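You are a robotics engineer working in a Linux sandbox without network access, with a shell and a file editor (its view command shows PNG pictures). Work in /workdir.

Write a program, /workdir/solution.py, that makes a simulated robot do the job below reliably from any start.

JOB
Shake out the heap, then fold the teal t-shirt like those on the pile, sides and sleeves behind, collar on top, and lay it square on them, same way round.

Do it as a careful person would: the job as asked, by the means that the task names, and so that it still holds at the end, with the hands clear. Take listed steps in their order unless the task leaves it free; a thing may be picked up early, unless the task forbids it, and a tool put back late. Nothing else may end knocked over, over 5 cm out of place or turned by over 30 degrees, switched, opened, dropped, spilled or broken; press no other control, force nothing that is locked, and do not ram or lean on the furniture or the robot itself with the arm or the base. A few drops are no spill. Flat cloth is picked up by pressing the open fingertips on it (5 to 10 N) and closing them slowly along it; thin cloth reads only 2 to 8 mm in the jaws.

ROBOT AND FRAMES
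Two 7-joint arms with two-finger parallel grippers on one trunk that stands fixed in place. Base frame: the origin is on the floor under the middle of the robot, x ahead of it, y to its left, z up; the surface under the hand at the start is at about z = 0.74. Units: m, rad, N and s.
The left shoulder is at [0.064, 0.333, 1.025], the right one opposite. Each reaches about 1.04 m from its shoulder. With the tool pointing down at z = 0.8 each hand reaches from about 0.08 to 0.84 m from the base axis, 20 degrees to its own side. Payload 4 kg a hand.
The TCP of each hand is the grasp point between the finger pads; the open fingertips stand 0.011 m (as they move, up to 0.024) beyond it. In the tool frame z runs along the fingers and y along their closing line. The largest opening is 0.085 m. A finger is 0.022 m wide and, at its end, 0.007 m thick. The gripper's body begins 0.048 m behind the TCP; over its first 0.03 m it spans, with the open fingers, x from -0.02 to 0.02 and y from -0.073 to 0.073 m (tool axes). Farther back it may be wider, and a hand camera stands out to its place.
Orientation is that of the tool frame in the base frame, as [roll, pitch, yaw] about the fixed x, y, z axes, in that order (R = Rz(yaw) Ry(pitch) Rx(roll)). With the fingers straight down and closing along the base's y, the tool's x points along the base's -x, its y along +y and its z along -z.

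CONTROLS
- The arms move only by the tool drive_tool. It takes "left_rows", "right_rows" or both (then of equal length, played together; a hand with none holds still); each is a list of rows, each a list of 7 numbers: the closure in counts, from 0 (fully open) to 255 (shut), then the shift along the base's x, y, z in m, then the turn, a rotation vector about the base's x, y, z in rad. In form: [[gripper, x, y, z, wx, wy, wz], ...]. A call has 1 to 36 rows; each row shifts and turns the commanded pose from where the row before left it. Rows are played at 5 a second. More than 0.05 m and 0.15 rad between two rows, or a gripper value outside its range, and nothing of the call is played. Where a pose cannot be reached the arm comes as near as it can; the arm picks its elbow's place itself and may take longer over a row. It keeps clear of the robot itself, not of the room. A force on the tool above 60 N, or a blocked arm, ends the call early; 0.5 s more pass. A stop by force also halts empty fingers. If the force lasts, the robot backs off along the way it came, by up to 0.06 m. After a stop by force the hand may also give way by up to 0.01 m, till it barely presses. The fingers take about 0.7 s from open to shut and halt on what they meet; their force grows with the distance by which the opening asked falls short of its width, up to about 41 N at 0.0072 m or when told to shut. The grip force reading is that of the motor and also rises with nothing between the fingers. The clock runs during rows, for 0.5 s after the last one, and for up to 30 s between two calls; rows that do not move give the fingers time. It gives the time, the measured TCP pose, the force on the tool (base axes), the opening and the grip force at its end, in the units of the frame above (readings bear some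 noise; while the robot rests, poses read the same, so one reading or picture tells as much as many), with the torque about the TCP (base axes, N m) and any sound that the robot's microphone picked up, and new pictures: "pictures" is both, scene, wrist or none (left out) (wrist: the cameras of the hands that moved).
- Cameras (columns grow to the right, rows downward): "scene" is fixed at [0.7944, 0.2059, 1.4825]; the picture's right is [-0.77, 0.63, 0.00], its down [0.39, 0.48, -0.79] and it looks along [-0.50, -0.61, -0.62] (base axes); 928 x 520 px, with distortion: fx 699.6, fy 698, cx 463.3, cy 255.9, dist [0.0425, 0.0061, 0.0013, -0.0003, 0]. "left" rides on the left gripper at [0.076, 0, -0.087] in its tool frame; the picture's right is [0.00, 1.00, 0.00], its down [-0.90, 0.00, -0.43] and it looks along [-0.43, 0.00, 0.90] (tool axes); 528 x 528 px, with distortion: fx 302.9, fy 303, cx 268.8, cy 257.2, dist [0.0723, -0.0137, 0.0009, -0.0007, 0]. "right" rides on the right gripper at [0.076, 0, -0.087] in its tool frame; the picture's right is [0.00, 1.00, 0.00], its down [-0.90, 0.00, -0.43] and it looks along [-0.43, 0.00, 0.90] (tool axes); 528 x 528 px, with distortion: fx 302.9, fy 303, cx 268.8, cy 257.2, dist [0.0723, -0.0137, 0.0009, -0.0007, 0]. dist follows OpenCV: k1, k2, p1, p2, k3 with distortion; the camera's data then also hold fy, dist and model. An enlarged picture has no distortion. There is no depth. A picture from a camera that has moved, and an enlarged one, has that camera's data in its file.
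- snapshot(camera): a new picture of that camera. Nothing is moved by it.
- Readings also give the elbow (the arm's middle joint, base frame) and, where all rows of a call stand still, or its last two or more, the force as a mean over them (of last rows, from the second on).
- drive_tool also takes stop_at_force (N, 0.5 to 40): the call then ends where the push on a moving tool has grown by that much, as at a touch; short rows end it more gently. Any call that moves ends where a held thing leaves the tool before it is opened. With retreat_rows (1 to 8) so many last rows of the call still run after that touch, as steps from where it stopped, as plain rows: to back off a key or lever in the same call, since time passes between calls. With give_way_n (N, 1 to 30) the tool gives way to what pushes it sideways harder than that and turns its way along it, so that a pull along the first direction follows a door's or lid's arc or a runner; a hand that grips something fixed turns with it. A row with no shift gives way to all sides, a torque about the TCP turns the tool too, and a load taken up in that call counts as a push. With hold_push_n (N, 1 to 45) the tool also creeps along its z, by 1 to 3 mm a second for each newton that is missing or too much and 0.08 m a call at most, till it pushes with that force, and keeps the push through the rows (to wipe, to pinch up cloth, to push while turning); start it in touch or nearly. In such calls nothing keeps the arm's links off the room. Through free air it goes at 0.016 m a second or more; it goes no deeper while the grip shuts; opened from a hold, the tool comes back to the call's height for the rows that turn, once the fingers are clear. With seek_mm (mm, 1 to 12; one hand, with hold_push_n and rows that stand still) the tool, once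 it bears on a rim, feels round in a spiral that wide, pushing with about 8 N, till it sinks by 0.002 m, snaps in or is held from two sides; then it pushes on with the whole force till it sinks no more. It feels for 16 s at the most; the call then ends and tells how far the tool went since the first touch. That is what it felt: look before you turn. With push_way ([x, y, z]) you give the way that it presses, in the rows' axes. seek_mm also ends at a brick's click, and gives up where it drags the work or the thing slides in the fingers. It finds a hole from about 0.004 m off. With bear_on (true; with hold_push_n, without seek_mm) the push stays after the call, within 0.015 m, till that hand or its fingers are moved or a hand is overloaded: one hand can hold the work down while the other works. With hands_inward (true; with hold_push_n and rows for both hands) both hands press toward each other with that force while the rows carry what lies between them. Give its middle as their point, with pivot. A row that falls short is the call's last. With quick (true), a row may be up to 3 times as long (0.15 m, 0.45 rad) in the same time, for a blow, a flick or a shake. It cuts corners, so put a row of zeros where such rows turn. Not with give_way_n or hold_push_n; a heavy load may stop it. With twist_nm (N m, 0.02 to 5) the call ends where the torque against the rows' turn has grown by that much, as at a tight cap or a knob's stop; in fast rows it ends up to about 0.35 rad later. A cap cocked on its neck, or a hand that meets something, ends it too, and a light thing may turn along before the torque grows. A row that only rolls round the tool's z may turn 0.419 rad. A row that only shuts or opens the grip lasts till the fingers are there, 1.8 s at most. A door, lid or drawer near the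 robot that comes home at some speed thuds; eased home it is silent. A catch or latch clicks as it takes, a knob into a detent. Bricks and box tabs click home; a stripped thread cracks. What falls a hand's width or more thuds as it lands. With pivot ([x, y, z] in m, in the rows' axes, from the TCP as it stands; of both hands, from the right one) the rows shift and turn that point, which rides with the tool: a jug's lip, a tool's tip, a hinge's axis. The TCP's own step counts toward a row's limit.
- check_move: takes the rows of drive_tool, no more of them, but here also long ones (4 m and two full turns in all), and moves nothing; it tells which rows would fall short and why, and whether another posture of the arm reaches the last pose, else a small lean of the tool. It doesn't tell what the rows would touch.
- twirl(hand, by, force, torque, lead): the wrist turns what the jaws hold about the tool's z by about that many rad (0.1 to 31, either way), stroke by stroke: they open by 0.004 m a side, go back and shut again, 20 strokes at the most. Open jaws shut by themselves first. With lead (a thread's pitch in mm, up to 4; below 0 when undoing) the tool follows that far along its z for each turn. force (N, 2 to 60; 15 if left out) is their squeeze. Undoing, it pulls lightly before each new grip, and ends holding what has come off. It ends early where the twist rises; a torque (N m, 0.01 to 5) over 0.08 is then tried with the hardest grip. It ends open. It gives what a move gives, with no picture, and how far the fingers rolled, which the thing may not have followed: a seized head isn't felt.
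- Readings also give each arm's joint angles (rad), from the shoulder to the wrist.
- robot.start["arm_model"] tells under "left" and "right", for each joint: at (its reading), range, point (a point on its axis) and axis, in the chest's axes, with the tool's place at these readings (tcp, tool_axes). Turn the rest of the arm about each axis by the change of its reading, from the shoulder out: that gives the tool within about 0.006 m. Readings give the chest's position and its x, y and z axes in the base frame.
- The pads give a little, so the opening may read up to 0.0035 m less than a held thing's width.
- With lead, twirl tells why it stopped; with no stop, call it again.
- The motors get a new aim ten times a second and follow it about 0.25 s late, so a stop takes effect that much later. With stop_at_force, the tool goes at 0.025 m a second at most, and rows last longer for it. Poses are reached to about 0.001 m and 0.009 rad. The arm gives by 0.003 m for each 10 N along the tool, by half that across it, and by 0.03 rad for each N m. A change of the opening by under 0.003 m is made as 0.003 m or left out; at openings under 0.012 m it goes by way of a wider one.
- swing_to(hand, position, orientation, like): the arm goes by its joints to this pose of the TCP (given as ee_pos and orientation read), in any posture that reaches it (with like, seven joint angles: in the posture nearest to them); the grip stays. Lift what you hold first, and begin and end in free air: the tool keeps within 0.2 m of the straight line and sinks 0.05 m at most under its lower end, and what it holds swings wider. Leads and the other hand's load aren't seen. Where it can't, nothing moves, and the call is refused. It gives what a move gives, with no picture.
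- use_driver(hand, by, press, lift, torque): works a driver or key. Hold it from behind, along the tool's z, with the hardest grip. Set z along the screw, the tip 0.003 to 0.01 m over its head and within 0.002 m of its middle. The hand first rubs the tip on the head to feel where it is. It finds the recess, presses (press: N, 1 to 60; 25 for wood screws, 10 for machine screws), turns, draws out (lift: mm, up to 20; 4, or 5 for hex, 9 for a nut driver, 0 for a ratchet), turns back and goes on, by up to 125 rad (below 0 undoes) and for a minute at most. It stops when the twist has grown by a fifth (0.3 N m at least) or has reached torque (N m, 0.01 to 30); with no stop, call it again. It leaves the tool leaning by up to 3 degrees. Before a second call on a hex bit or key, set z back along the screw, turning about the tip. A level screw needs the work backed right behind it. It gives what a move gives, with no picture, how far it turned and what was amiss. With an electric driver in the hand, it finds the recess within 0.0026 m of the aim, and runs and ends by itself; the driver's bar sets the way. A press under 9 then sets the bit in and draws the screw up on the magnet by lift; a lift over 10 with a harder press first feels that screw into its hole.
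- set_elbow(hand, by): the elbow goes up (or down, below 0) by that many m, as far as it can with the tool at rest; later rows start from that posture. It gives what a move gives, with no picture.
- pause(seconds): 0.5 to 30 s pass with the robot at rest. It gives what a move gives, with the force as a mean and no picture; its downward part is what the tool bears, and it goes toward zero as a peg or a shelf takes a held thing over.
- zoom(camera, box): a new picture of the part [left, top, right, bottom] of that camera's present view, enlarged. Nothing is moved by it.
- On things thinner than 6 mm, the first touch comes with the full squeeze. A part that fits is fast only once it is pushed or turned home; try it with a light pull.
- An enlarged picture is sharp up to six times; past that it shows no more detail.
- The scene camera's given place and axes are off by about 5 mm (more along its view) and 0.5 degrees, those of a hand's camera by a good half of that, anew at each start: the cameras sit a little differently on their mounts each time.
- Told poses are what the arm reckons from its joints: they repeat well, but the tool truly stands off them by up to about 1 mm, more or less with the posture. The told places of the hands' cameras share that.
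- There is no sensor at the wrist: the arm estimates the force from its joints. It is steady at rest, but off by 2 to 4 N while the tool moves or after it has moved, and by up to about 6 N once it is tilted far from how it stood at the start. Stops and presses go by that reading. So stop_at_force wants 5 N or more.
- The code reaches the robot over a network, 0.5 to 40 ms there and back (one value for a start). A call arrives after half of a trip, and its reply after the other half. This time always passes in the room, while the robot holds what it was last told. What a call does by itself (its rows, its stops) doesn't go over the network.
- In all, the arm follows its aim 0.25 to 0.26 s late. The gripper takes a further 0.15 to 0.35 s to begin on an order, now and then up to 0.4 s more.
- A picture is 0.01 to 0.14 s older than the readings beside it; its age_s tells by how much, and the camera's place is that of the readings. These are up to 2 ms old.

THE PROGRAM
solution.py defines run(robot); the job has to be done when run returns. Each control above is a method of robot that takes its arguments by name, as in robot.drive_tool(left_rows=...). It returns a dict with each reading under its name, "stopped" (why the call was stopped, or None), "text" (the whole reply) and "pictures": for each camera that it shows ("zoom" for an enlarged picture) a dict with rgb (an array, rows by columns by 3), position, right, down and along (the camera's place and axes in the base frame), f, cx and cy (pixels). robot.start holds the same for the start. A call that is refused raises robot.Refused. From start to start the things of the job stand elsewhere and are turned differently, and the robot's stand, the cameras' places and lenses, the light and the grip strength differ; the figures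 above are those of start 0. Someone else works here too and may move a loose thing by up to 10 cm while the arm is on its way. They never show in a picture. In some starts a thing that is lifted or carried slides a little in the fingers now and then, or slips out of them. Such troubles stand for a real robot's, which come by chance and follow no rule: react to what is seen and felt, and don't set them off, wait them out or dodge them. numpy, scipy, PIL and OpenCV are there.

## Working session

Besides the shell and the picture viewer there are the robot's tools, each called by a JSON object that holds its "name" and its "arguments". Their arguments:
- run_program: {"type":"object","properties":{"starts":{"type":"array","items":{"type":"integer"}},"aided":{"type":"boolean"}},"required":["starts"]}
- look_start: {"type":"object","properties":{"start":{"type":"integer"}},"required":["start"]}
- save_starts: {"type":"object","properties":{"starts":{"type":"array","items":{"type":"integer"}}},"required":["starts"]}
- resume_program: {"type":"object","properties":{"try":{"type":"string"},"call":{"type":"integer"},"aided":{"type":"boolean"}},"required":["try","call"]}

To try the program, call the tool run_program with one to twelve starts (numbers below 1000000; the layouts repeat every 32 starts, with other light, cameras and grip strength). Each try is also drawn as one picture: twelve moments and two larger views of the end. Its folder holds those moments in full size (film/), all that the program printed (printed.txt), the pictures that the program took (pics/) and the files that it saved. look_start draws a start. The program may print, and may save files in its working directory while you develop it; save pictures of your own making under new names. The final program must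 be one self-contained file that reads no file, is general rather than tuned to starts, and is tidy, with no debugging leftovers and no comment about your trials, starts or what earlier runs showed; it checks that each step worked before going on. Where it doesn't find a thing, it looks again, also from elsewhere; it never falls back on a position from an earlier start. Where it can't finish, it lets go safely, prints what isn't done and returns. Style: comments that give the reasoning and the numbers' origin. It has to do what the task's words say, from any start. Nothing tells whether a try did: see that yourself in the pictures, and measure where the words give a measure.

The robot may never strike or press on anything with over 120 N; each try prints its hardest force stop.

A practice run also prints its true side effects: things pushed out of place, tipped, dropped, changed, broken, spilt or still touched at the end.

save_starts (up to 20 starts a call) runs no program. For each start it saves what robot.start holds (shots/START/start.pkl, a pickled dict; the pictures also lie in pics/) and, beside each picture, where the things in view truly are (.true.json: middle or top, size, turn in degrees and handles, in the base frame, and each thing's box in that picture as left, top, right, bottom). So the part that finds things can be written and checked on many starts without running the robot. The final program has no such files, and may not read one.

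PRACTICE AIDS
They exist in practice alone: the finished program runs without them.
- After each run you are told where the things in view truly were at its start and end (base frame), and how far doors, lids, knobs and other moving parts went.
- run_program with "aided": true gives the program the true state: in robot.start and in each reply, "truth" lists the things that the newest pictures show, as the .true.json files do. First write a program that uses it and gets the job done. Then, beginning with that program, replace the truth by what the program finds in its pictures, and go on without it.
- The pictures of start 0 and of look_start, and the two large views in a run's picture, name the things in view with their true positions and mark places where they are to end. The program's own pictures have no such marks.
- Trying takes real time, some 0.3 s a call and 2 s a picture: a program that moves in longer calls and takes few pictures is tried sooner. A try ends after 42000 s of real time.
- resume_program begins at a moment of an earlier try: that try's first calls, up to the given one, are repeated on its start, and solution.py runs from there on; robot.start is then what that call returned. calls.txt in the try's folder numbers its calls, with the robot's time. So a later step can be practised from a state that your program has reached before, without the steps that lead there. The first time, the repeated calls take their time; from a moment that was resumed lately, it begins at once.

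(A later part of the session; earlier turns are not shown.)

```bash
cd /workdir; sed -n 780,1100p fold.py; cat solution.py; cat devrun.py
```

```text
        self.carry([((far + share * (end - far), y), 90, height)
                    for share, height in ((0.3, 0.76 * depth), (0.73, 0.33 * depth), (1, 0.05))])

    def lay_flat(self, span):
        """From a hem corner in the left hand and that side's sleeve in the right the shirt hangs by 0.67."""
        self.lays += 1
        self.lay(span, 0.67, self.right + 0.14, self.near + 0.015)
        self.arms.release(HANDS)

    def take_sleeve(self):
        """The shirt lies doubled on its diagonal.  The right hand takes the free corner.  Tells whether
        that is a sleeve and the left hand holds the hem corner of the same side."""
        arms = self.arms
        ends = {hand: arms.at[hand][:2] for hand in HANDS}
        arms.release(['right'])
        arms.open(['right'])
        watch = spot((ends['right'][0] + 0.24, self.right + 0.36), 1.15, 0, 20)
        arms.move({'right': [spot((0.5, self.right + 0.2), 1.0, 0), watch]}, 0.4)
        # Only the part with the collar and the free sleeve shows its true outline.
        view = self.shirt_view([arms.photo('right')]).hide(GRID[..., 0] < ends['right'][0] + 0.15)
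        fits = []
        for hand, side in zip(HANDS, (1, -1)):
            # If this hand has the hem corner, the shirt's axis lies about 50 degrees off the draw,
            # and the slack has let the shirt fall about 0.05 outward and 0.07 towards that hand.
            corner = ends[hand] + (0.05, 0.07 * side)
            guesses = [(*(corner + (dx, dy) - placed((0, 0, -side * angle), (HEM, side * SEAM))), -side * angle)
                       for angle in range(35, 66, 5) for dx in np.arange(-0.1, 0.07, 0.02)
                       for dy in np.arange(-0.08, 0.09, 0.02)]
            pose, agreement = view.fit(SHIRT, guesses)
            sleeve_off = np.linalg.norm(placed(pose, (SLEEVE_TIP[0], side * SLEEVE_TIP[1]))
                                        - self.tip_hold(view, heading(pose[2] + 90 * side), 0))
            inside = area_of(placed(pose, SHIRT)) & view.known
            overlap = (inside & view.cloth).sum() / (inside | view.cloth).sum()
            print(f'sleeve fit {side} {pose.round(2)} agreement {agreement:.2f} off {sleeve_off:.3f} overlap {overlap:.2f}')
            if agreement > 0.35 and abs(pose[2] + 50 * side) < 19 and sleeve_off < 0.05 and overlap > 0.8:
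                fits.append((agreement, side, pose[2] + 90 * side))
        _, side, direction = max(fits, default=(0, 0, 0))
        if side != 1:
            arms.release(['left'])
            arms.move({'left': self.waiting()['left']}, 0.4)
        self.take_tip('right', heading(direction), watch)
        return 'left' in arms.holding

    def shake_out(self):
        """Pass the shirt on to the other hand.  Once the hands have its diagonal, spread it."""
        self.lays = 0
        if self.trail('right' if 'right' in self.arms.holding else 'left'):
            # The trailed cloth has 0.08 or more of slack.  Doubled on the diagonal it hangs by 0.46.
            span = min(np.linalg.norm(self.span()) + 0.07, 0.65)
            self.lay(span, 0.47, self.right + 0.105, max(self.near + 0.02, self.pile[0] - 0.11))
            if self.take_sleeve():
                self.lay_flat(SIDE_SPAN)

    def lay_again(self, view):
        """Spread a shirt anew that lies open but creased or face down.  Tells whether that could be done."""
        pose, _ = view.fit(SHIRT, view.search(SHIRT))
        body = view.covered(placed(pose, band(HEM, SHOULDER[0], SEAM)))
        face_up = view.print.sum() * CELL ** 2 > 0.2 * PRINT_AREA
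        print(f'shirt at {pose.round(3)}, body {body:.2f}, face up {face_up}')
        if self.lays > 2 or abs(wrapped(pose[2] - SPREAD_TURN)) > 25 or body < 0.8:
            return False
        # Laid from its near side the shirt keeps the same face up; from the far side it turns over.
        for side in (-1, 1) if face_up else (1,):
            corner = placed(pose, (HEM, side * (SEAM + 0.03)))
            holds = [self.nearest(view, corner, 0.012),
                     self.nearest(view, placed(pose, (SLEEVE_TIP[0] + 0.05, side * 0.5)), 0.012)]
            print(f'side {side}: holds {own(pose, holds).round(3).tolist()}')
            if np.linalg.norm(holds[0] - corner) < 0.16 and side * own(pose, holds[1])[1] > 0.25:
                self.pinch({hand: self.arms.facing(hand, xy, TABLE) for hand, xy in zip(HANDS, holds)}, TIP_OPENING)
                # Each pinch takes up about 0.017 of the side's length.
                self.lay_flat(min(np.linalg.norm(self.span()) - 0.035, SIDE_SPAN))
                return True
        return False

    # -- folding

    def spread_pose(self, view):
        """The shirt's pose, if it lies face up with the cross fold smooth from seam to seam."""
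        for pose in view.prints(SPREAD_TURN):
            middle = placed(pose, (CROSS_FOLD, 0))
            seams = np.array([view.extent(middle, pose[2] + turn) for turn in (90, -90)])
            body = view.covered(placed(pose, band(CROSS_FOLD - 0.1, SHOULDER[0], 0.2)))
            creased = view.creased(placed(pose, band(CROSS_FOLD - 0.05, 0.05, 0.2)))
            sleeve = view.covered(placed(pose, np.array([*SLEEVE, SHOULDER]) * [1, -1]))
            print(f'spread at {pose.round(3)}: seams {seams.round(3)} body {body:.2f} creased {creased:.3f} sleeve {sleeve:.2f}')
            if (abs(pose[2] - SPREAD_TURN) < 22 and abs(seams - SEAM).max() < 0.04
                    and body > 0.95 and creased < 0.015 and sleeve > 0.3):
                return pose

    def halved_pose(self, view):
        """The shirt's pose, if its hem is behind and the right side fold is smooth."""
        for pose in view.prints(HALVED_TURN):
            fold = -view.extent(placed(pose, (0, -SIDE_FOLD)), pose[2] + 180)
            outline = view.agreement(HALVED, pose, 0.02)
            creased = view.creased(placed(pose, [(-0.09, 0), (0.15, 0), (0.15, -0.17), (-0.09, -0.17)]))
            print(f'halved at {pose.round(3)}: fold {fold:.3f} outline {outline:.2f} creased {creased:.3f}')
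            if abs(pose[2] - HALVED_TURN) < 22 and abs(fold - CROSS_FOLD) < 0.03 and outline > 0.55 and creased < 0.03:
                return pose

    def fold_across(self, view, pose):
        """Lift the shirt by both side seams on the cross fold and draw it down with the collar half on top."""
        arms = self.arms
        middle = placed(pose, (CROSS_FOLD, 0))
        targets = {}
        for hand, angle in zip(HANDS, (pose[2] + 90, pose[2] - 90)):
            xy = middle + (view.extent(middle, angle) - 0.025) * heading(angle)
            # The fingers close across the fold, unless the hand has to tilt: then they must close level.
            near = np.linalg.norm(xy - arms.shoulder[hand][:2]) < 0.68
            targets[hand] = spot(xy, TABLE, pose[2] + 90) if near else arms.facing(hand, xy, TABLE)
        # The turn that follows would carry the right elbow to the wall, so it starts 0.9 rad inward.
        arms.swing('right', spot(targets['right'][:2] + [0.05, -0.05], 1.0, targets['right'][3]), 0.9)
        self.pinch(targets, SEAM_OPENING)
        # The collar ends turned to the right, which brings the right side fold within both hands' reach.
        angle, length = HALVED_TURN + 90, COLLAR - CROSS_FOLD
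        span = np.linalg.norm(self.span())
        end = np.array([max(self.near + 0.03, 0.31), self.right + 0.265])
        start = np.array([0.74, self.right + 0.105])
        pivot = start + span * heading(angle)
        turning = [(pivot - span * heading(a), a, length + 0.06) for a in (25, 48, angle)]
        self.carry([(arms.at['right'][:2] + [0.03, 0], bearing(self.span()), 0.2)] + turning)
        self.carry([(start, angle, length)])
        # Once the hem touches, the hands go sideways farther than down, to draw it out flat underneath.
        self.carry([(start + share * (end - start), angle, height)
                    for share, height in ((0.22, 0.26), (0.6, 0.17), (0.95, 0.045), (1, 0.02))])
        arms.release(HANDS)

    def fold_onto_pile(self, view, pose):
        """Lift the halved shirt by its right side fold and lower it onto the pile in a zigzag."""
        arms = self.arms
        fold = -view.extent(placed(pose, (0, -SIDE_FOLD)), pose[2] + 180)
        # The right hand is as near the shoulder as it can be with the hem still under it; the hem
        # would hang askew otherwise.
        holds = {'left': fold + 0.022, 'right': min(2 * fold - HEM - 0.035, 0.15)}
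        self.pinch({hand: spot(placed(pose, (x, -SIDE_FOLD)), TABLE + 0.003, pose[2]) for hand, x in holds.items()},
                   FOLD_OPENING)

        def follow(frames):
            # High up the right hand has to tilt; the left tilts with it to keep its camera clear.
            arms.move({hand: [spot(placed(frame, (x, y)), z, frame[2], min(60 * (z - PILE_TOP), 14) * (hand == 'left'))
                              for frame, y, z in frames] for hand, x in holds.items()})

        # Half of the gathered cloth stands above the fingertips; the rest of the width hangs below them.
        pleat = FOLD_OPENING / 2
        hang = SIDE_FOLD + SLEEVE_TIP[1] - pleat
        top = PILE_TOP + 0.006
        # A length that differs from the pile's is shared between both ends.
        pile = self.pile + np.append(heading(self.pile[2]) * (CROSS_FOLD - fold) / 2, 0)
        between = (pose + pile) / 2 + [0.05, 0, 0]
        landing = 2 * SIDE_FOLD - SLEEVE_TIP[1] + 0.01
        # Peel it off the table in an arc, until it hangs free.
        follow([(pose, -SIDE_FOLD + 0.02, TABLE + 0.15), (pose + [0.05, 0, 0], -0.02, TABLE + 0.33),
                (between, landing, top + hang + 0.04), (pile, landing, top + hang + 0.04)])
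        arms.call('pause', seconds=0.5)
        # The far side lands first and is laid out past the left fold; coming back rolls that fold into place.
        follow([(pile, landing, top + hang - 0.02), (pile, 0.06, top + hang - 0.11),
                (pile, SIDE_FOLD + OVERLAY, top + 0.235)])
        follow([(pile, 0.07, top + 0.18), (pile, -SIDE_FOLD + pleat + 0.03, top + 0.06),
                (pile, -SIDE_FOLD + pleat, top + 0.02)])
        self.on_pile = True
        # On their way out the fingers lay the standing pleats down.
        arms.release(HANDS, SWEEP * heading(pile[2] - 90))

    def flaw(self):
        """What is amiss with the top of the pile, if anything."""
        view = TopView(self.photos[:1], PILE_TOP + 0.015)
        poses = view.prints(self.pile[2])
        if not poses:
            return 'its print does not show whole'
        askew = np.linalg.norm(placed(poses[0], FOLDED) - placed(self.pile, FOLDED), axis=1).max()
        around = self.pile_area(0.15) & ~area_of(placed(self.pile, band(-0.12, 0.252, 0.143)), 0.023)
        outside = (view.cloth & around).sum() * CELL ** 2
        creased = view.creased(placed(self.pile, band(-0.09, 0.13, 0.115)))
        print(f'on the pile at {own(self.pile, poses[0][:2]).round(3)} {poses[0][2] - self.pile[2]:.1f}: '
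              f'askew {askew:.3f} outside {outside:.4f} creased {creased:.3f}')
        if askew > 0.035:
            return 'it lies askew'
        if outside > 0.0003:
            return 'a part of it sticks out'
        if creased > 0.02:
            return 'it is not smooth'

    # -- the whole

    def step(self):
        """Look at the shirt and do what its state calls for.  Tells whether the work is at an end."""
        self.look()
        if self.on_pile:
            flaw = self.flaw()
            # Beginning again takes about a third of the time allowed.
            if flaw and self.time_used() < 0.5:
                print('folding it again, since', flaw)
                return self.take_off_pile()
            print(f'not done: the shirt is on the pile, but {flaw}' if flaw else 'done')
            return True
        self.pile = find_pile(self.photos, self.pile)
        view = self.find_shirt()
        if view is None:
            self.take_off_pile()
        elif (pose := self.halved_pose(view)) is not None:
            self.fold_onto_pile(view, pose)
        elif (pose := self.spread_pose(view)) is not None:
            self.fold_across(view, pose)
        elif not self.lay_again(view):
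            self.grasp()

    def put_down(self):
        """Lay down what is still held, along the middle of the strip, and lift the hand clear."""
        arms = self.arms
        if not arms.holding:
            return
        hand = max(arms.holding)
        arms.open([OTHER[hand]])
        try:
            arms.move({OTHER[hand]: self.waiting()[OTHER[hand]]}, 0.4)
            arms.move({hand: [arms.facing(hand, (x, self.right + 0.33), TABLE + height)
                              for x, height in ((0.75, 0.55), (0.45, 0.08))]})
            arms.release([hand])
        except Setback:
            arms.open([hand])
            arms.still([hand])

    def run(self):
        self.survey()
        setbacks = 0
        while setbacks < 9 and self.time_used() < 0.88:
            try:
                if self.arms.holding:
                    self.shake_out()
                elif self.step():
                    return
                setbacks = 0
            except Setback as setback:
                print('setback:', setback)
                setbacks += 1
                if setbacks % 3 == 0:
                    self.put_down()
        print('not done: the shirt could not be folded onto the pile')
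        self.put_down()


def run(robot):
    try:
        Job(robot).run()
    except (LookupError, Setback) as reason:
        print('not done:', reason)
import sys; sys.path.insert(0,'/workdir')
import devrun, logbot
V={0:(.010,.035,.43,.07,.05),1:(.016,.035,.455,.055,.05),2:(.010,.05,.455,.07,0),5:(.016,.05,.43,.055,0),
   10:(.010,.035,.455,.055,0),11:(.016,.035,.43,.07,0),16:(.010,.05,.43,.055,.05),18:(.016,.05,.455,.07,.05),
   24:(.012,.04,.44,.07,.05),27:(.012,.04,.44,.055,.05),28:(.012,.04,.44,.07,0),30:(.012,.04,.44,.055,.05)}
def run(robot):
    v=V[logbot.start_number()%32]
    devrun.run(robot,13500,**dict(zip(('TIP_INSET','TIP_OPENING','SIDE_SPAN','FOLD_OPENING','SWEEP'),v)))
"""development only: run fold.py with logging and inspection pictures"""
import sys; sys.path.insert(0,'/workdir')
import numpy as np, traceback, shutil
import fold, logbot
from logbot import log
fold.print=log
def zoom(job,xyz,half=.26):
    pic=job.arms.robot.start['pictures']['scene']; P=np.array(xyz)+half*np.array([[1,1,0],[1,-1,0],[-1,1,0],[-1,-1,0]])*.8
    u,v=fold.project(pic,P); H,W=pic['rgb'].shape[:2]
    box=[int(max(u.min(),0)),int(max(v.min(),0)),int(min(u.max(),W)),int(min(v.max(),H))]
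    if box[2]-box[0]>30 and box[3]-box[1]>30:
        try: job.arms.robot.zoom(camera='scene',box=box)
        except job.arms.robot.Refused: pass
def inspect(job):
    a=job.arms; p=job.pile; m=fold.placed(p,(.06,0)); zoom(job,[*m,.8])
    a.move({'left':[fold.spot(m+[-.03,0],1.08,0,15)],'right':[a.facing('right',m+[0,-.42],.98,0)]},.4); a.photo('left')
    a.move({'right':[fold.spot(m+[0,-.33],.92,-90,0)]},.4); a.photo('right')
    a.move({'left':[fold.spot(m+[.27,0],.97,0,0)]},.4); a.photo('left')
    a.move({'left':[fold.spot(m+[0.05,.3],1.0,90,0)]},.4); a.photo('left')
class Once(fold.Job):
    def flaw(s):
        r=fold.Job.flaw(s); log('FLAW',r); return None if s.on_pile else r
def run(robot,limit,**const):
    shutil.copy('/workdir/fold.py','fold_used.txt'); log('variant',const)
    for k,v in const.items(): assert hasattr(fold,k); setattr(fold,k,v)
    R=logbot.Logged(robot,limit); job=Once(R)
    try:
        job.run(); R.limit+=600; inspect(job)
    except (Exception,logbot.Abort): log(traceback.format_exc()); print('failed')
```

```bash
cd /workdir; ls runs | tail -20; cat tools/lg.py; cat runs/014_start94/log.txt | cut -c1-220 | sed -n 150,330p
```

```text
013_start16
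013_start18
013_start19
013_start2
013_start20
013_start27
013_start29
013_start31
014_start64
014_start65
014_start66
014_start69
014_start74
014_start75
014_start80
014_start82
014_start88
014_start91
014_start92
014_start94
# usage: lg.py run [from [to]] : compact log
import sys,pickle,re,numpy as np
d='/workdir/runs/'+sys.argv[1]; a=int(sys.argv[2]) if len(sys.argv)>2 else 1; b=int(sys.argv[3]) if len(sys.argv)>3 else 999
L=pickle.load(open(d+'/log.pkl','rb')); T=open(d+'/log.txt').read(); W={int(m[0]):m[1] for m in re.findall(r'#(\d+) .*wall=\d+\(\+(\d+)\)',T)}
X={}; n=0
for l in T.split('\n'):
    if l.startswith('#'): n=int(l.split()[0][1:])
    elif l.strip() and not l.startswith(('    l ','    r ','    T ')): X.setdefault(n,[]).append(l.strip()[:170])
t0=0
for i,(name,k,r,w) in enumerate(L,1):
    t=r.get('time',t0) if r else t0
    if a<=i<=b:
        s=f"{i} {'<'.join(w.split('<')[:3])[:34]}"
        if r and 'time' in r:
            s+=f" {t-t0:.1f}s/{W.get(i)}"
            for h in('left','right'):
                if h+'_rows' in k or r[h+'_width']<.02: s+=f" {h[0]}({','.join('%.3f'%x for x in r[h+'_ee_pos'])} w{r[h+'_width']*1000:.1f} F{r[h+'_contact_force'][2]:.0f})"
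            if r['stopped']: s+=' STOP '+re.sub(r'stopped in row|the force on the tool changed by as much|; the commanded.*','',r['stopped'])[:50]
        print(s)
        for x in X.get(i,[]): print('      ',x)
    t0=t
    l [0.6813, -0.1052, 0.767] w 0.0131 F [-1.4, -0.8, 10.7] q [0.56, 1.24, -0.18, 0.64, 0.19, 1.07, -0.05] e [0.4, 0.12, 1.16]
    r [0.859, -0.3101, 1.2059] w 0.004 F [-2.1, 2.2, -2.1] q [0.01, 0.69, -0.02, 0.66, 0.0, 0.98, -0.0] e [0.33, -0.33, 1.35]
    T [[0.897, -0.219, 0.747], [0.673, -0.094, 0.741], [0.727, -0.147, 0.745], [0.867, -0.311, 1.178]] [0.81, -0.279, 0.873] 0.17 1.207
#44 drive_tool[1] still<shut<pinch<pinch<take_tip<trail<shake_out t=96.6 wall=4747(+170) stop=None
    l [0.6811, -0.1049, 0.7667] w 0.0029 F [-0.9, 0.4, 9.7] q [0.56, 1.24, -0.18, 0.64, 0.19, 1.07, -0.05] e [0.4, 0.12, 1.16]
    r [0.859, -0.3102, 1.2059] w 0.004 F [-2.1, 2.5, -2.1] q [0.01, 0.69, -0.02, 0.66, 0.0, 0.98, -0.0] e [0.33, -0.33, 1.35]
    T [[0.897, -0.219, 0.747], [0.671, -0.096, 0.741], [0.727, -0.147, 0.746], [0.867, -0.311, 1.178]] [0.81, -0.279, 0.873] 0.17 1.207
tip 0.277 behind
#45 drive_tool[11] move<lay<shake_out t=100.4 wall=4912(+165) stop=None
    l [0.7718, 0.258, 1.3135] w 0.0024 F [2.2, 1.9, -1.7] q [0.04, 0.5, -0.13, 0.67, 0.09, 1.15, 0.04] e [0.26, 0.33, 1.39]
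    r [0.7748, -0.3408, 1.3235] w 0.004 F [-0.6, 2.7, -2.1] q [-0.01, 0.49, 0.02, 0.65, -0.01, 1.16, -0.15] e [0.26, -0.34, 1.4]
    T [[0.841, 0.004, 0.909], [0.776, 0.259, 1.285], [0.857, 0.091, 1.152], [0.784, -0.34, 1.296]] [0.707, -0.118, 1.094] 0.25 1.325
#46 drive_tool[6] move<shake<lay<shake_out t=102.1 wall=5003(+90) stop=None
    l [0.7689, 0.2544, 1.3363] w 0.0024 F [-1.2, 3.2, 4.4] q [0.06, 0.51, -0.12, 0.58, 0.09, 1.2, 0.04] e [0.26, 0.32, 1.39]
    r [0.7693, -0.3411, 1.3333] w 0.004 F [-3.2, 2.8, 1.1] q [-0.01, 0.47, 0.02, 0.66, -0.02, 1.15, -0.15] e [0.25, -0.34, 1.4]
    T [[0.823, 0.015, 0.925], [0.774, 0.256, 1.307], [0.84, 0.067, 1.161], [0.779, -0.34, 1.306]] [0.768, -0.128, 1.073] 0.19 1.336
#47 drive_tool[2] move<carry<lay<shake_out t=103.1 wall=5048(+45) stop=None
    l [0.7818, 0.2543, 1.2265] w 0.0024 F [0.9, 2.3, -1.2] q [0.06, 0.63, -0.11, 0.59, 0.08, 1.29, 0.04] e [0.31, 0.32, 1.37]
    r [0.7804, -0.3404, 1.2298] w 0.004 F [-2.1, 2.7, -1.5] q [-0.01, 0.58, 0.02, 0.67, -0.02, 1.23, -0.15] e [0.29, -0.34, 1.38]
    T [[0.817, 0.008, 0.806], [0.78, 0.256, 1.197], [0.855, 0.049, 1.032], [0.784, -0.34, 1.201]] [0.755, -0.137, 0.959] 0.21 1.227
#48 drive_tool[7] move<carry<lay<shake_out t=106.1 wall=5170(+122) stop=None
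    l [0.5267, 0.2531, 1.0178] w 0.0024 F [1.2, 0.5, -1.3] q [0.05, 0.42, -0.17, 1.42, 0.07, 1.31, -0.05] e [0.23, 0.33, 1.41]
    r [0.5276, -0.3413, 1.0164] w 0.004 F [-0.2, 1.6, 1.8] q [-0.02, 0.41, 0.01, 1.44, -0.01, 1.3, -0.15] e [0.23, -0.34, 1.41]
    T [[0.69, 0.011, 0.742], [0.509, 0.257, 0.995], [0.582, 0.054, 0.806], [0.513, -0.34, 0.992]] [0.509, -0.13, 0.745] 0.23 1.006
#49 drive_tool[7] move<carry<lay<shake_out t=108.2 wall=5275(+104) stop=None
    l [0.2807, 0.2524, 0.8263] w 0.0024 F [0.8, 0.1, 0.3] q [0.2, 0.3, -0.17, 2.46, 0.13, 0.4, -0.3] e [0.18, 0.31, 1.43]
    r [0.2815, -0.3406, 0.8127] w 0.004 F [-1.0, 2.6, 1.8] q [-0.04, 0.34, 0.0, 2.49, 0.01, 0.36, -0.13] e [0.2, -0.34, 1.42]
    T [[0.624, 0.025, 0.742], [0.262, 0.256, 0.804], [0.47, 0.053, 0.785], [0.266, -0.339, 0.788]] [0.469, -0.126, 0.742] 0.28 0.822
#50 drive_tool[1] still<release<take_sleeve<shake_out t=109.5 wall=5341(+67) stop=None
    l [0.281, 0.2525, 0.8262] w 0.0024 F [0.7, 0.2, 0.3] q [0.2, 0.3, -0.17, 2.46, 0.13, 0.4, -0.3] e [0.18, 0.31, 1.43]
    r [0.2816, -0.3406, 0.8127] w 0.0347 F [-0.8, 2.5, 1.4] q [-0.04, 0.34, 0.0, 2.49, 0.01, 0.36, -0.13] e [0.2, -0.34, 1.42]
    T [[0.624, 0.025, 0.742], [0.262, 0.257, 0.804], [0.472, 0.054, 0.783], [0.27, -0.347, 0.746]] [0.469, -0.126, 0.741] 0.28 0.821
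#51 drive_tool[2] move<release<take_sleeve<shake_out t=110.6 wall=5395(+54) stop=None
    l [0.2809, 0.2524, 0.8262] w 0.0024 F [0.9, 0.7, -1.1] q [0.2, 0.3, -0.17, 2.46, 0.13, 0.4, -0.3] e [0.18, 0.31, 1.43]
    r [0.2803, -0.3413, 0.9122] w 0.0347 F [-0.6, -0.2, 0.6] q [-0.07, 0.0, -0.0, 2.36, -0.0, 0.78, -0.11] e [0.06, -0.34, 1.45]
    T [[0.624, 0.025, 0.742], [0.262, 0.256, 0.804], [0.472, 0.054, 0.783], [0.27, -0.347, 0.746]] [0.469, -0.126, 0.741] 0.28 0.821
#52 drive_tool[7] move<take_sleeve<shake_out t=113.3 wall=5522(+126) stop=None
    l [0.2811, 0.2526, 0.8265] w 0.0024 F [1.3, 0.5, -2.1] q [0.18, 0.3, -0.18, 2.46, 0.12, 0.4, -0.28] e [0.18, 0.31, 1.43]
    r [0.5129, -0.0895, 1.1695] w 0.0851 F [-1.8, -0.6, 0.5] q [0.35, 0.23, -0.18, 1.26, 0.06, 1.31, -0.53] e [0.15, -0.3, 1.43]
    T [[0.624, 0.025, 0.742], [0.262, 0.257, 0.804], [0.472, 0.054, 0.783], [0.27, -0.347, 0.746]] [0.469, -0.126, 0.741] 0.28 0.821
#53 snapshot[0] photo<take_sleeve<shake_out t=None wall=5524(+2) stop=None
    T [[0.624, 0.025, 0.742], [0.262, 0.257, 0.804], [0.472, 0.054, 0.783], [0.27, -0.347, 0.746]] [0.469, -0.126, 0.741] 0.28 0.821
sleeve fit 1 [ 2.70e-01 -5.00e-02 -6.31e+01] agreement 0.56 off 0.016 overlap 0.93
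sleeve fit -1 [ 2.700e-01 -7.000e-02  9.035e+01] agreement 0.42 off 0.001 overlap 0.74
#54 snapshot[0] photo<take_tip<take_sleeve<shake_out t=None wall=5537(+12) stop=None
    T [[0.624, 0.025, 0.742], [0.262, 0.257, 0.804], [0.471, 0.054, 0.783], [0.27, -0.347, 0.746]] [0.469, -0.126, 0.741] 0.28 0.821
#55 drive_tool[8] move<pinch<pinch<take_tip<take_sleeve<shake_out t=116.6 wall=5667(+130) stop=None
    l [0.281, 0.2526, 0.8265] w 0.0024 F [1.4, -0.3, -0.6] q [0.18, 0.3, -0.18, 2.46, 0.12, 0.4, -0.28] e [0.18, 0.31, 1.43]
    r [0.6219, 0.016, 0.7708] w 0.04 F [0.4, 1.1, 0.0] q [0.46, 1.12, -0.24, 0.9, 0.24, 1.14, -0.12] e [0.4, -0.17, 1.21]
    T [[0.624, 0.025, 0.742], [0.262, 0.257, 0.804], [0.471, 0.054, 0.783], [0.27, -0.347, 0.746]] [0.469, -0.126, 0.741] 0.28 0.821
#56 drive_tool[4] still<pinch<pinch<take_tip<take_sleeve<shake_out t=117.9 wall=5726(+60) stop=None
    l [0.2809, 0.2526, 0.8266] w 0.0024 F [1.6, -0.3, -0.6] q [0.18, 0.3, -0.18, 2.46, 0.12, 0.4, -0.28] e [0.18, 0.31, 1.43]
    r [0.623, 0.0167, 0.7641] w 0.0403 F [-0.5, -0.4, 8.1] q [0.46, 1.13, -0.24, 0.9, 0.24, 1.13, -0.12] e [0.4, -0.17, 1.2]
    T [[0.624, 0.026, 0.741], [0.262, 0.257, 0.804], [0.471, 0.054, 0.783], [0.27, -0.347, 0.746]] [0.469, -0.126, 0.741] 0.28 0.821
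#57 drive_tool[1] still<pinch<pinch<take_tip<take_sleeve<shake_out t=119.2 wall=5786(+60) stop=None
    l [0.2809, 0.2526, 0.8265] w 0.0024 F [1.5, -0.3, -0.5] q [0.18, 0.3, -0.18, 2.46, 0.12, 0.4, -0.28] e [0.18, 0.31, 1.43]
    r [0.6236, 0.0189, 0.766] w 0.012 F [-0.1, 2.1, 9.6] q [0.46, 1.13, -0.25, 0.9, 0.23, 1.13, -0.11] e [0.4, -0.17, 1.21]
    T [[0.624, 0.015, 0.741], [0.262, 0.257, 0.804], [0.472, 0.054, 0.783], [0.27, -0.347, 0.746]] [0.469, -0.126, 0.741] 0.28 0.821
#58 drive_tool[1] still<shut<pinch<pinch<take_tip<take_sleeve<shake_out t=124.8 wall=6018(+232) stop=None
    l [0.2809, 0.2526, 0.8265] w 0.0024 F [1.5, -0.2, -0.5] q [0.18, 0.3, -0.18, 2.46, 0.12, 0.4, -0.28] e [0.18, 0.31, 1.43]
    r [0.6231, 0.0194, 0.766] w 0.004 F [0.8, 3.0, 8.4] q [0.46, 1.13, -0.24, 0.91, 0.24, 1.12, -0.12] e [0.4, -0.17, 1.21]
    T [[0.62, 0.018, 0.741], [0.262, 0.257, 0.804], [0.472, 0.054, 0.784], [0.27, -0.347, 0.746]] [0.469, -0.126, 0.741] 0.28 0.821
#59 drive_tool[7] move<lay<lay_flat<shake_out t=127.1 wall=6101(+83) stop=None
    l [0.5253, 0.1992, 1.186] w 0.0024 F [0.1, 0.7, -3.3] q [0.19, 0.46, -0.17, 0.81, 0.08, 1.88, -0.14] e [0.24, 0.3, 1.4]
    r [0.7047, -0.1349, 1.1448] w 0.0032 F [-1.0, 3.4, -2.0] q [0.23, 0.66, -0.19, 0.67, 0.15, 1.44, -0.14] e [0.31, -0.28, 1.36]
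    T [[0.71, -0.133, 1.121], [0.507, 0.203, 1.164], [0.39, 0.072, 0.767], [0.389, -0.335, 0.749]] [0.53, -0.082, 0.742] 0.3 1.174
#60 drive_tool[7] move<lay<lay_flat<shake_out t=130.1 wall=6185(+84) stop=None
    l [0.7994, 0.1399, 1.5137] w 0.0029 F [2.8, 3.4, -1.8] q [0.19, 0.45, -0.15, 0.61, 0.12, 0.65, -0.13] e [0.24, 0.3, 1.4]
    r [0.7982, -0.3064, 1.5142] w 0.0032 F [-0.3, 2.2, -1.5] q [-0.01, 0.39, -0.11, 0.66, 0.1, 0.69, -0.25] e [0.22, -0.34, 1.41]
    T [[0.822, -0.305, 1.506], [0.818, 0.134, 1.491], [0.762, 0.114, 0.979], [0.857, -0.298, 0.932]] [0.811, -0.058, 0.853] 0.1 1.522
#61 drive_tool[6] move<shake<lay<lay_flat<shake_out t=132.8 wall=6256(+71) stop=None
    l [0.7986, 0.1395, 1.5132] w 0.0029 F [3.5, 4.6, -1.5] q [0.19, 0.46, -0.15, 0.6, 0.11, 0.66, -0.12] e [0.24, 0.3, 1.4]
    r [0.7961, -0.3073, 1.5174] w 0.0032 F [-0.8, 3.1, -2.9] q [-0.04, 0.4, -0.16, 0.64, 0.12, 0.72, -0.25] e [0.22, -0.34, 1.41]
    T [[0.82, -0.305, 1.509], [0.818, 0.134, 1.491], [0.771, 0.119, 0.973], [0.845, -0.299, 0.933]] [0.819, -0.043, 0.843] 0.09 1.522
#62 drive_tool[4] move<carry<lay<lay_flat<shake_out t=135.0 wall=6315(+59) stop=None
    l [0.9397, 0.1385, 1.4171] w 0.0029 F [3.5, 3.7, -2.3] q [0.18, 0.74, -0.09, 0.61, 0.14, 0.18, -0.12] e [0.34, 0.28, 1.33]
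    r [0.9403, -0.3064, 1.4159] w 0.0032 F [0.4, 3.6, -1.9] q [0.0, 0.68, -0.07, 0.67, 0.17, 0.23, -0.31] e [0.33, -0.34, 1.35]
    T [[0.965, -0.305, 1.412], [0.963, 0.133, 1.399], [0.904, 0.108, 0.884], [0.983, -0.29, 0.834]] [0.972, -0.031, 0.749] 0.1 1.429
#63 drive_tool[11] move<carry<lay<lay_flat<shake_out t=138.6 wall=6405(+91) stop=None
    l [0.5902, 0.1344, 1.1127] w 0.0024 F [-0.8, 1.0, -1.6] q [0.29, 0.67, -0.18, 0.7, 0.11, 1.78, -0.23] e [0.31, 0.26, 1.36]
    r [0.5902, -0.3058, 1.1114] w 0.0024 F [0.9, 3.9, -0.3] q [-0.02, 0.55, -0.13, 0.9, 0.07, 1.69, -0.26] e [0.28, -0.34, 1.38]
    T [[0.588, -0.307, 1.085], [0.572, 0.138, 1.089], [0.776, 0.156, 0.741], [0.901, -0.309, 0.757]] [0.97, -0.037, 0.742] 0.53 1.101
#64 drive_tool[10] move<carry<lay<lay_flat<shake_out t=142.0 wall=6506(+100) stop=None
    l [0.2757, 0.1341, 0.8254] w 0.0029 F [0.9, -0.2, -0.8] q [0.58, 0.38, -0.2, 2.31, 0.17, 0.46, -0.74] e [0.19, 0.25, 1.42]
    r [0.277, -0.3059, 0.8123] w 0.0024 F [1.8, 2.1, 2.2] q [-0.02, 0.35, -0.15, 2.48, 0.14, 0.38, -0.43] e [0.2, -0.34, 1.42]
    T [[0.273, -0.308, 0.786], [0.258, 0.138, 0.802], [0.703, 0.157, 0.741], [0.797, -0.324, 0.754]] [0.886, -0.051, 0.742] 0.79 0.814
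#65 drive_tool[1] still<release<lay_flat<shake_out t=143.4 wall=6546(+40) stop=None
    l [0.2757, 0.1341, 0.8254] w 0.0347 F [0.5, -0.1, -1.1] q [0.58, 0.38, -0.2, 2.31, 0.17, 0.46, -0.74] e [0.19, 0.25, 1.42]
    r [0.277, -0.3059, 0.8124] w 0.0352 F [1.6, 1.8, 2.3] q [-0.02, 0.35, -0.15, 2.48, 0.14, 0.38, -0.43] e [0.2, -0.34, 1.42]
    T [[0.297, -0.301, 0.747], [0.285, 0.134, 0.798], [0.703, 0.157, 0.741], [0.797, -0.324, 0.754]] [0.886, -0.051, 0.742] 0.79 0.811
#66 drive_tool[2] move<release<lay_flat<shake_out t=144.4 wall=6573(+27) stop=None
    l [0.2746, 0.1341, 0.9259] w 0.0347 F [-0.5, 1.4, -1.1] q [0.5, 0.14, -0.27, 2.16, 0.05, 0.85, -0.62] e [0.11, 0.31, 1.44]
    r [0.2749, -0.3057, 0.9124] w 0.0352 F [0.8, 1.2, 1.7] q [-0.11, -0.01, -0.22, 2.37, -0.0, 0.78, -0.28] e [0.06, -0.33, 1.45]
    T [[0.297, -0.301, 0.747], [0.309, 0.121, 0.794], [0.703, 0.157, 0.741], [0.797, -0.324, 0.754]] [0.886, -0.051, 0.742] 0.79 0.82
#67 drive_tool[4] move<look<step t=145.9 wall=6588(+15) stop=None
    l [0.4983, 0.2545, 1.0763] w 0.0848 F [-0.3, -0.1, -1.6] q [0.14, 0.26, -0.04, 1.45, 0.01, 1.35, -0.17] e [0.17, 0.32, 1.43]
    r [0.5282, -0.1872, 1.0619] w 0.0851 F [1.4, 1.5, -1.5] q [0.11, 0.39, -0.28, 1.33, 0.12, 1.35, -0.39] e [0.22, -0.32, 1.41]
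    T [[0.297, -0.301, 0.747], [0.309, 0.121, 0.794], [0.703, 0.157, 0.741], [0.797, -0.324, 0.754]] [0.886, -0.051, 0.742] 0.79 0.82
#68 swing_to[0] swing<look<step t=148.0 wall=6592(+4) stop=None
    l [0.4947, 0.255, 1.2705] w 0.0848 F [0.1, 1.4, -2.0] q [0.14, 0.18, -0.03, 0.96, 0.0, 1.74, -0.17] e [0.14, 0.33, 1.44]
    r [0.5284, -0.187, 1.0618] w 0.0851 F [1.1, 0.8, -1.1] q [0.11, 0.39, -0.29, 1.34, 0.12, 1.35, -0.39] e [0.22, -0.32, 1.41]
    T [[0.297, -0.301, 0.747], [0.309, 0.121, 0.794], [0.703, 0.157, 0.741], [0.797, -0.324, 0.754]] [0.886, -0.051, 0.742] 0.79 0.82
#69 swing_to[0] swing<look<step t=150.4 wall=6597(+5) stop=None
    l [0.4948, 0.255, 1.2705] w 0.0848 F [0.7, 1.6, -1.8] q [0.14, 0.18, -0.03, 0.96, 0.0, 1.74, -0.17] e [0.14, 0.33, 1.44]
    r [0.5243, -0.1873, 1.301] w 0.0851 F [0.1, 1.3, -0.7] q [0.28, 0.32, -0.02, 0.67, 0.0, 1.86, -0.3] e [0.19, -0.3, 1.42]
    T [[0.297, -0.301, 0.747], [0.309, 0.121, 0.794], [0.703, 0.157, 0.741], [0.797, -0.324, 0.754]] [0.886, -0.051, 0.742] 0.79 0.82
#70 snapshot[0] photo<take_photos<look<step t=None wall=6598(+1) stop=None
    T [[0.297, -0.301, 0.747], [0.309, 0.121, 0.794], [0.703, 0.157, 0.741], [0.797, -0.324, 0.754]] [0.886, -0.051, 0.742] 0.79 0.82
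#71 snapshot[0] photo<take_photos<look<step t=None wall=6599(+1) stop=None
    T [[0.297, -0.301, 0.747], [0.309, 0.121, 0.794], [0.703, 0.157, 0.741], [0.797, -0.324, 0.754]] [0.886, -0.051, 0.742] 0.79 0.82
shirt at [ 0.653 -0.065  3.292], body 0.98, face up False
#72 drive_tool[4] move<grasp<step t=153.7 wall=6607(+7) stop=None
    l [0.4943, 0.3347, 1.1723] w 0.0848 F [0.7, 1.3, -1.8] q [-0.03, 0.1, -0.01, 1.38, 0.0, 1.4, 0.54] e [0.1, 0.34, 1.44]
    r [0.4144, -0.3083, 1.0716] w 0.0851 F [0.4, 3.1, 1.7] q [0.11, -0.07, 0.05, 1.88, 0.01, 1.07, -0.01] e [0.03, -0.34, 1.44]
    T [[0.297, -0.301, 0.747], [0.309, 0.121, 0.794], [0.703, 0.157, 0.741], [0.797, -0.324, 0.754]] [0.886, -0.051, 0.742] 0.79 0.82
#73 snapshot[0] photo<take_tip<grasp<step t=None wall=6608(+1) stop=None
    T [[0.297, -0.301, 0.747], [0.309, 0.121, 0.794], [0.703, 0.157, 0.741], [0.797, -0.324, 0.754]] [0.886, -0.051, 0.742] 0.79 0.82
#74 drive_tool[7] move<pinch<pinch<take_tip<grasp<step t=155.8 wall=6626(+18) stop=None
    r [0.2712, -0.2999, 0.7703] w 0.0403 F [0.7, 1.1, 1.7] q [0.14, 0.52, 0.0, 2.5, -0.01, 0.24, 0.02] e [0.27, -0.31, 1.39]
    T [[0.297, -0.302, 0.747], [0.309, 0.121, 0.794], [0.703, 0.157, 0.741], [0.797, -0.324, 0.754]] [0.886, -0.051, 0.742] 0.79 0.82
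#75 drive_tool[4] still<pinch<pinch<take_tip<grasp<step t=157.1 wall=6664(+38) stop=None
    r [0.2718, -0.2996, 0.7675] w 0.0403 F [1.6, -0.6, 5.9] q [0.13, 0.53, 0.0, 2.5, -0.01, 0.22, 0.02] e [0.27, -0.31, 1.39]
    T [[0.297, -0.301, 0.747], [0.309, 0.121, 0.794], [0.703, 0.157, 0.741], [0.797, -0.324, 0.754]] [0.886, -0.051, 0.742] 0.79 0.82
#76 drive_tool[1] still<pinch<pinch<take_tip<grasp<step t=158.7 wall=6712(+48) stop=None
    r [0.2724, -0.2993, 0.7691] w 0.0115 F [0.5, 1.5, 8.2] q [0.13, 0.52, -0.0, 2.5, -0.02, 0.23, 0.02] e [0.27, -0.31, 1.39]
    T [[0.297, -0.312, 0.753], [0.311, 0.113, 0.797], [0.703, 0.157, 0.741], [0.797, -0.324, 0.754]] [0.886, -0.051, 0.742] 0.79 0.82
#77 drive_tool[1] still<shut<pinch<pinch<take_tip<grasp<step t=164.2 wall=6945(+233) stop=None
    r [0.2721, -0.2995, 0.7691] w 0.0032 F [0.5, -0.4, 7.6] q [0.13, 0.52, -0.0, 2.5, -0.02, 0.22, 0.02] e [0.27, -0.31, 1.39]
    T [[0.297, -0.293, 0.756], [0.311, 0.112, 0.796], [0.702, 0.157, 0.741], [0.797, -0.324, 0.754]] [0.886, -0.051, 0.742] 0.79 0.819
#78 drive_tool[8] move<trail<shake_out t=166.5 wall=7022(+77) stop=None
    l [0.4941, 0.3344, 1.1713] w 0.0848 F [-0.2, 1.3, -1.4] q [-0.03, 0.1, -0.01, 1.39, 0.0, 1.4, 0.54] e [0.1, 0.34, 1.44]
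    r [0.3936, -0.1408, 1.1685] w 0.0029 F [-0.7, 1.2, -1.1] q [0.39, -0.08, -0.11, 1.6, -0.0, 1.28, -0.0] e [0.03, -0.35, 1.44]
    T [[0.419, -0.129, 1.156], [0.351, 0.003, 0.748], [0.702, 0.157, 0.741], [0.676, -0.323, 0.754]] [0.837, -0.087, 0.742] 0.51 1.166
#79 drive_tool[7] move<trail<shake_out t=169.1 wall=7094(+72) stop=None
    r [0.513, 0.0108, 1.595] w 0.0029 F [1.0, 2.3, -3.6] q [0.52, 0.12, -0.18, 0.64, 0.07, 1.05, -0.03] e [0.11, -0.31, 1.44]
    T [[0.535, 0.025, 1.604], [0.542, 0.095, 1.174], [0.614, 0.142, 0.836], [0.488, 0.054, 1.027]] [0.508, 0.017, 0.877] 0.08 1.609
#80 drive_tool[6] move<shake<trail<shake_out t=171.1 wall=7146(+52) stop=None
    r [0.5128, 0.0111, 1.595] w 0.0029 F [1.8, 3.4, -2.8] q [0.52, 0.12, -0.19, 0.65, 0.09, 1.04, -0.04] e [0.11, -0.31, 1.44]
    T [[0.535, 0.025, 1.604], [0.477, 0.061, 1.17], [0.521, 0.064, 0.824], [0.512, -0.017, 1.025]] [0.527, -0.004, 0.872] 0.07 1.609
#81 drive_tool[8] move<trail<shake_out t=173.3 wall=7199(+53) stop=None
    l [0.5053, 0.2878, 1.1577] w 0.0848 F [-0.8, 2.0, -0.9] q [0.04, 0.12, -0.06, 1.41, 0.0, 1.34, 0.44] e [0.11, 0.33, 1.44]
    r [0.681, -0.1436, 1.4231] w 0.0029 F [-2.0, 0.3, -0.8] q [0.26, 0.33, -0.06, 0.65, 0.04, 1.21, -0.01] e [0.19, -0.3, 1.42]
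    T [[0.708, -0.137, 1.422], [0.647, -0.127, 0.988], [0.622, 0.031, 0.743], [0.682, -0.18, 0.844]] [0.639, -0.125, 0.749] 0.09 1.43
#82 drive_tool[7] move<trail<shake_out t=175.4 wall=7282(+84) stop=None
    l [0.5894, -0.034, 1.0706] w 0.0848 F [0.4, 2.0, -1.3] q [0.51, 0.56, -0.18, 1.08, 0.12, 1.15, -0.06] e [0.26, 0.23, 1.38]
    r [0.8601, -0.3105, 1.2014] w 0.0029 F [0.0, 3.3, -2.8] q [0.03, 0.69, 0.01, 0.67, -0.01, 0.96, 0.0] e [0.33, -0.33, 1.35]
    T [[0.888, -0.311, 1.197], [0.764, -0.27, 0.779], [0.639, 0.018, 0.746], [0.721, -0.232, 0.742]] [0.65, -0.137, 0.748] 0.19 1.205
#83 snapshot[0] photo<take_tip<trail<shake_out t=None wall=7289(+6) stop=None
    T [[0.888, -0.311, 1.197], [0.768, -0.27, 0.779], [0.639, 0.018, 0.746], [0.721, -0.232, 0.742]] [0.65, -0.137, 0.748] 0.19 1.205
#84 drive_tool[6] move<pinch<pinch<take_tip<trail<shake_out t=177.5 wall=7410(+122) stop=None
    l [0.6377, 0.0085, 0.7696] w 0.04 F [-1.1, 0.5, -1.0] q [0.46, 1.11, -0.11, 0.91, 0.11, 1.12, -0.05] e [0.4, 0.17, 1.21]
    r [0.8601, -0.3104, 1.2032] w 0.0029 F [-0.9, 1.5, -2.3] q [0.03, 0.69, 0.01, 0.67, -0.01, 0.97, 0.0] e [0.33, -0.33, 1.35]
    T [[0.888, -0.311, 1.199], [0.767, -0.269, 0.78], [0.64, 0.016, 0.741], [0.721, -0.232, 0.742]] [0.65, -0.137, 0.748] 0.19 1.207
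#85 drive_tool[4] still<pinch<pinch<take_tip<trail<shake_out t=178.8 wall=7460(+50) stop=None
    l [0.6388, 0.0073, 0.7648] w 0.0408 F [-2.2, 2.2, 9.8] q [0.46, 1.11, -0.12, 0.92, 0.11, 1.1, -0.05] e [0.4, 0.17, 1.21]
    r [0.8598, -0.3104, 1.2035] w 0.0029 F [-1.0, 1.4, -2.3] q [0.03, 0.69, 0.01, 0.67, -0.01, 0.97, 0.0] e [0.33, -0.33, 1.35]
    T [[0.888, -0.311, 1.199], [0.766, -0.27, 0.781], [0.641, 0.015, 0.741], [0.721, -0.232, 0.742]] [0.65, -0.137, 0.748] 0.19 1.207
#86 drive_tool[1] still<pinch<pinch<take_tip<trail<shake_out t=180.3 wall=7522(+61) stop=None
    l [0.6398, 0.0053, 0.7669] w 0.0125 F [-2.1, 0.1, 10.5] q [0.46, 1.11, -0.12, 0.91, 0.11, 1.11, -0.04] e [0.4, 0.17, 1.21]
    r [0.8598, -0.3104, 1.2035] w 0.0029 F [-0.8, 1.5, -2.5] q [0.03, 0.69, 0.01, 0.67, -0.01, 0.97, 0.0] e [0.33, -0.33, 1.35]
    T [[0.888, -0.311, 1.199], [0.767, -0.27, 0.781], [0.639, 0.01, 0.741], [0.721, -0.232, 0.742]] [0.65, -0.137, 0.748] 0.18 1.207
#87 drive_tool[1] still<shut<pinch<pinch<take_tip<trail<shake_out t=185.9 wall=7691(+170) stop=None
    l [0.6395, 0.0054, 0.7668] w 0.0048 F [-1.7, -0.6, 9.4] q [0.46, 1.11, -0.12, 0.92, 0.11, 1.1, -0.05] e [0.4, 0.17, 1.21]
    r [0.8596, -0.3103, 1.2036] w 0.0029 F [-0.5, 1.9, -2.6] q [0.03, 0.69, 0.01, 0.67, -0.01, 0.97, 0.0] e [0.33, -0.33, 1.35]
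    T [[0.888, -0.311, 1.199], [0.766, -0.27, 0.781], [0.638, 0.008, 0.74], [0.721, -0.232, 0.742]] [0.65, -0.137, 0.748] 0.18 1.207
tip 0.393 behind
#88 drive_tool[10] move<lay<shake_out t=188.4 wall=7760(+69) stop=None
    l [0.7711, 0.3129, 1.315] w 0.0045 F [1.3, 2.1, -2.8] q [-0.0, 0.51, -0.07, 0.62, 0.05, 1.21, 0.13] e [0.26, 0.34, 1.39]
    r [0.7739, -0.3397, 1.325] w 0.0029 F [-0.4, 2.0, 0.5] q [0.0, 0.48, 0.04, 0.65, -0.03, 1.15, -0.14] e [0.26, -0.34, 1.4]
    T [[0.802, -0.343, 1.321], [0.764, -0.103, 0.953], [0.788, 0.314, 1.295], [0.814, -0.117, 0.797]] [0.804, 0.219, 0.958] 0.18 1.329
#89 drive_tool[6] move<shake<lay<shake_out t=190.2 wall=7810(+50) stop=None
    l [0.7692, 0.3084, 1.3368] w 0.0045 F [-3.1, 3.5, 3.3] q [0.0, 0.49, -0.07, 0.61, 0.04, 1.18, 0.13] e [0.26, 0.34, 1.4]
    r [0.7689, -0.3412, 1.3343] w 0.0029 F [-3.7, 1.7, 3.4] q [-0.0, 0.48, 0.04, 0.65, -0.03, 1.16, -0.14] e [0.25, -0.34, 1.4]
    T [[0.801, -0.345, 1.336], [0.752, -0.108, 0.963], [0.786, 0.309, 1.317], [0.844, -0.134, 0.812]] [0.826, 0.208, 0.964] 0.18 1.339
#90 drive_tool[2] move<carry<lay<shake_out t=191.1 wall=7845(+35) stop=None
    l [0.7819, 0.3103, 1.2265] w 0.0045 F [-0.2, 2.1, -1.6] q [0.0, 0.62, -0.06, 0.6, 0.04, 1.29, 0.13] e [0.3, 0.33, 1.37]
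    r [0.7804, -0.3409, 1.228] w 0.0029 F [-1.1, 0.2, -0.8] q [-0.0, 0.58, 0.04, 0.68, -0.04, 1.22, -0.14] e [0.29, -0.34, 1.38]
    T [[0.813, -0.345, 1.224], [0.787, -0.111, 0.844], [0.794, 0.311, 1.204], [0.801, -0.135, 0.741]] [0.789, 0.212, 0.845] 0.17 1.228
#91 drive_tool[7] move<carry<lay<shake_out t=193.3 wall=7915(+71) stop=None
    l [0.5266, 0.3093, 1.0173] w 0.0045 F [-0.5, 0.2, 0.1] q [-0.01, 0.4, -0.08, 1.44, 0.03, 1.3, 0.11] e [0.22, 0.34, 1.41]
    r [0.527, -0.3402, 1.0176] w 0.0029 F [2.1, 2.4, -1.1] q [0.02, 0.4, 0.07, 1.45, -0.03, 1.29, -0.13] e [0.22, -0.33, 1.41]
```

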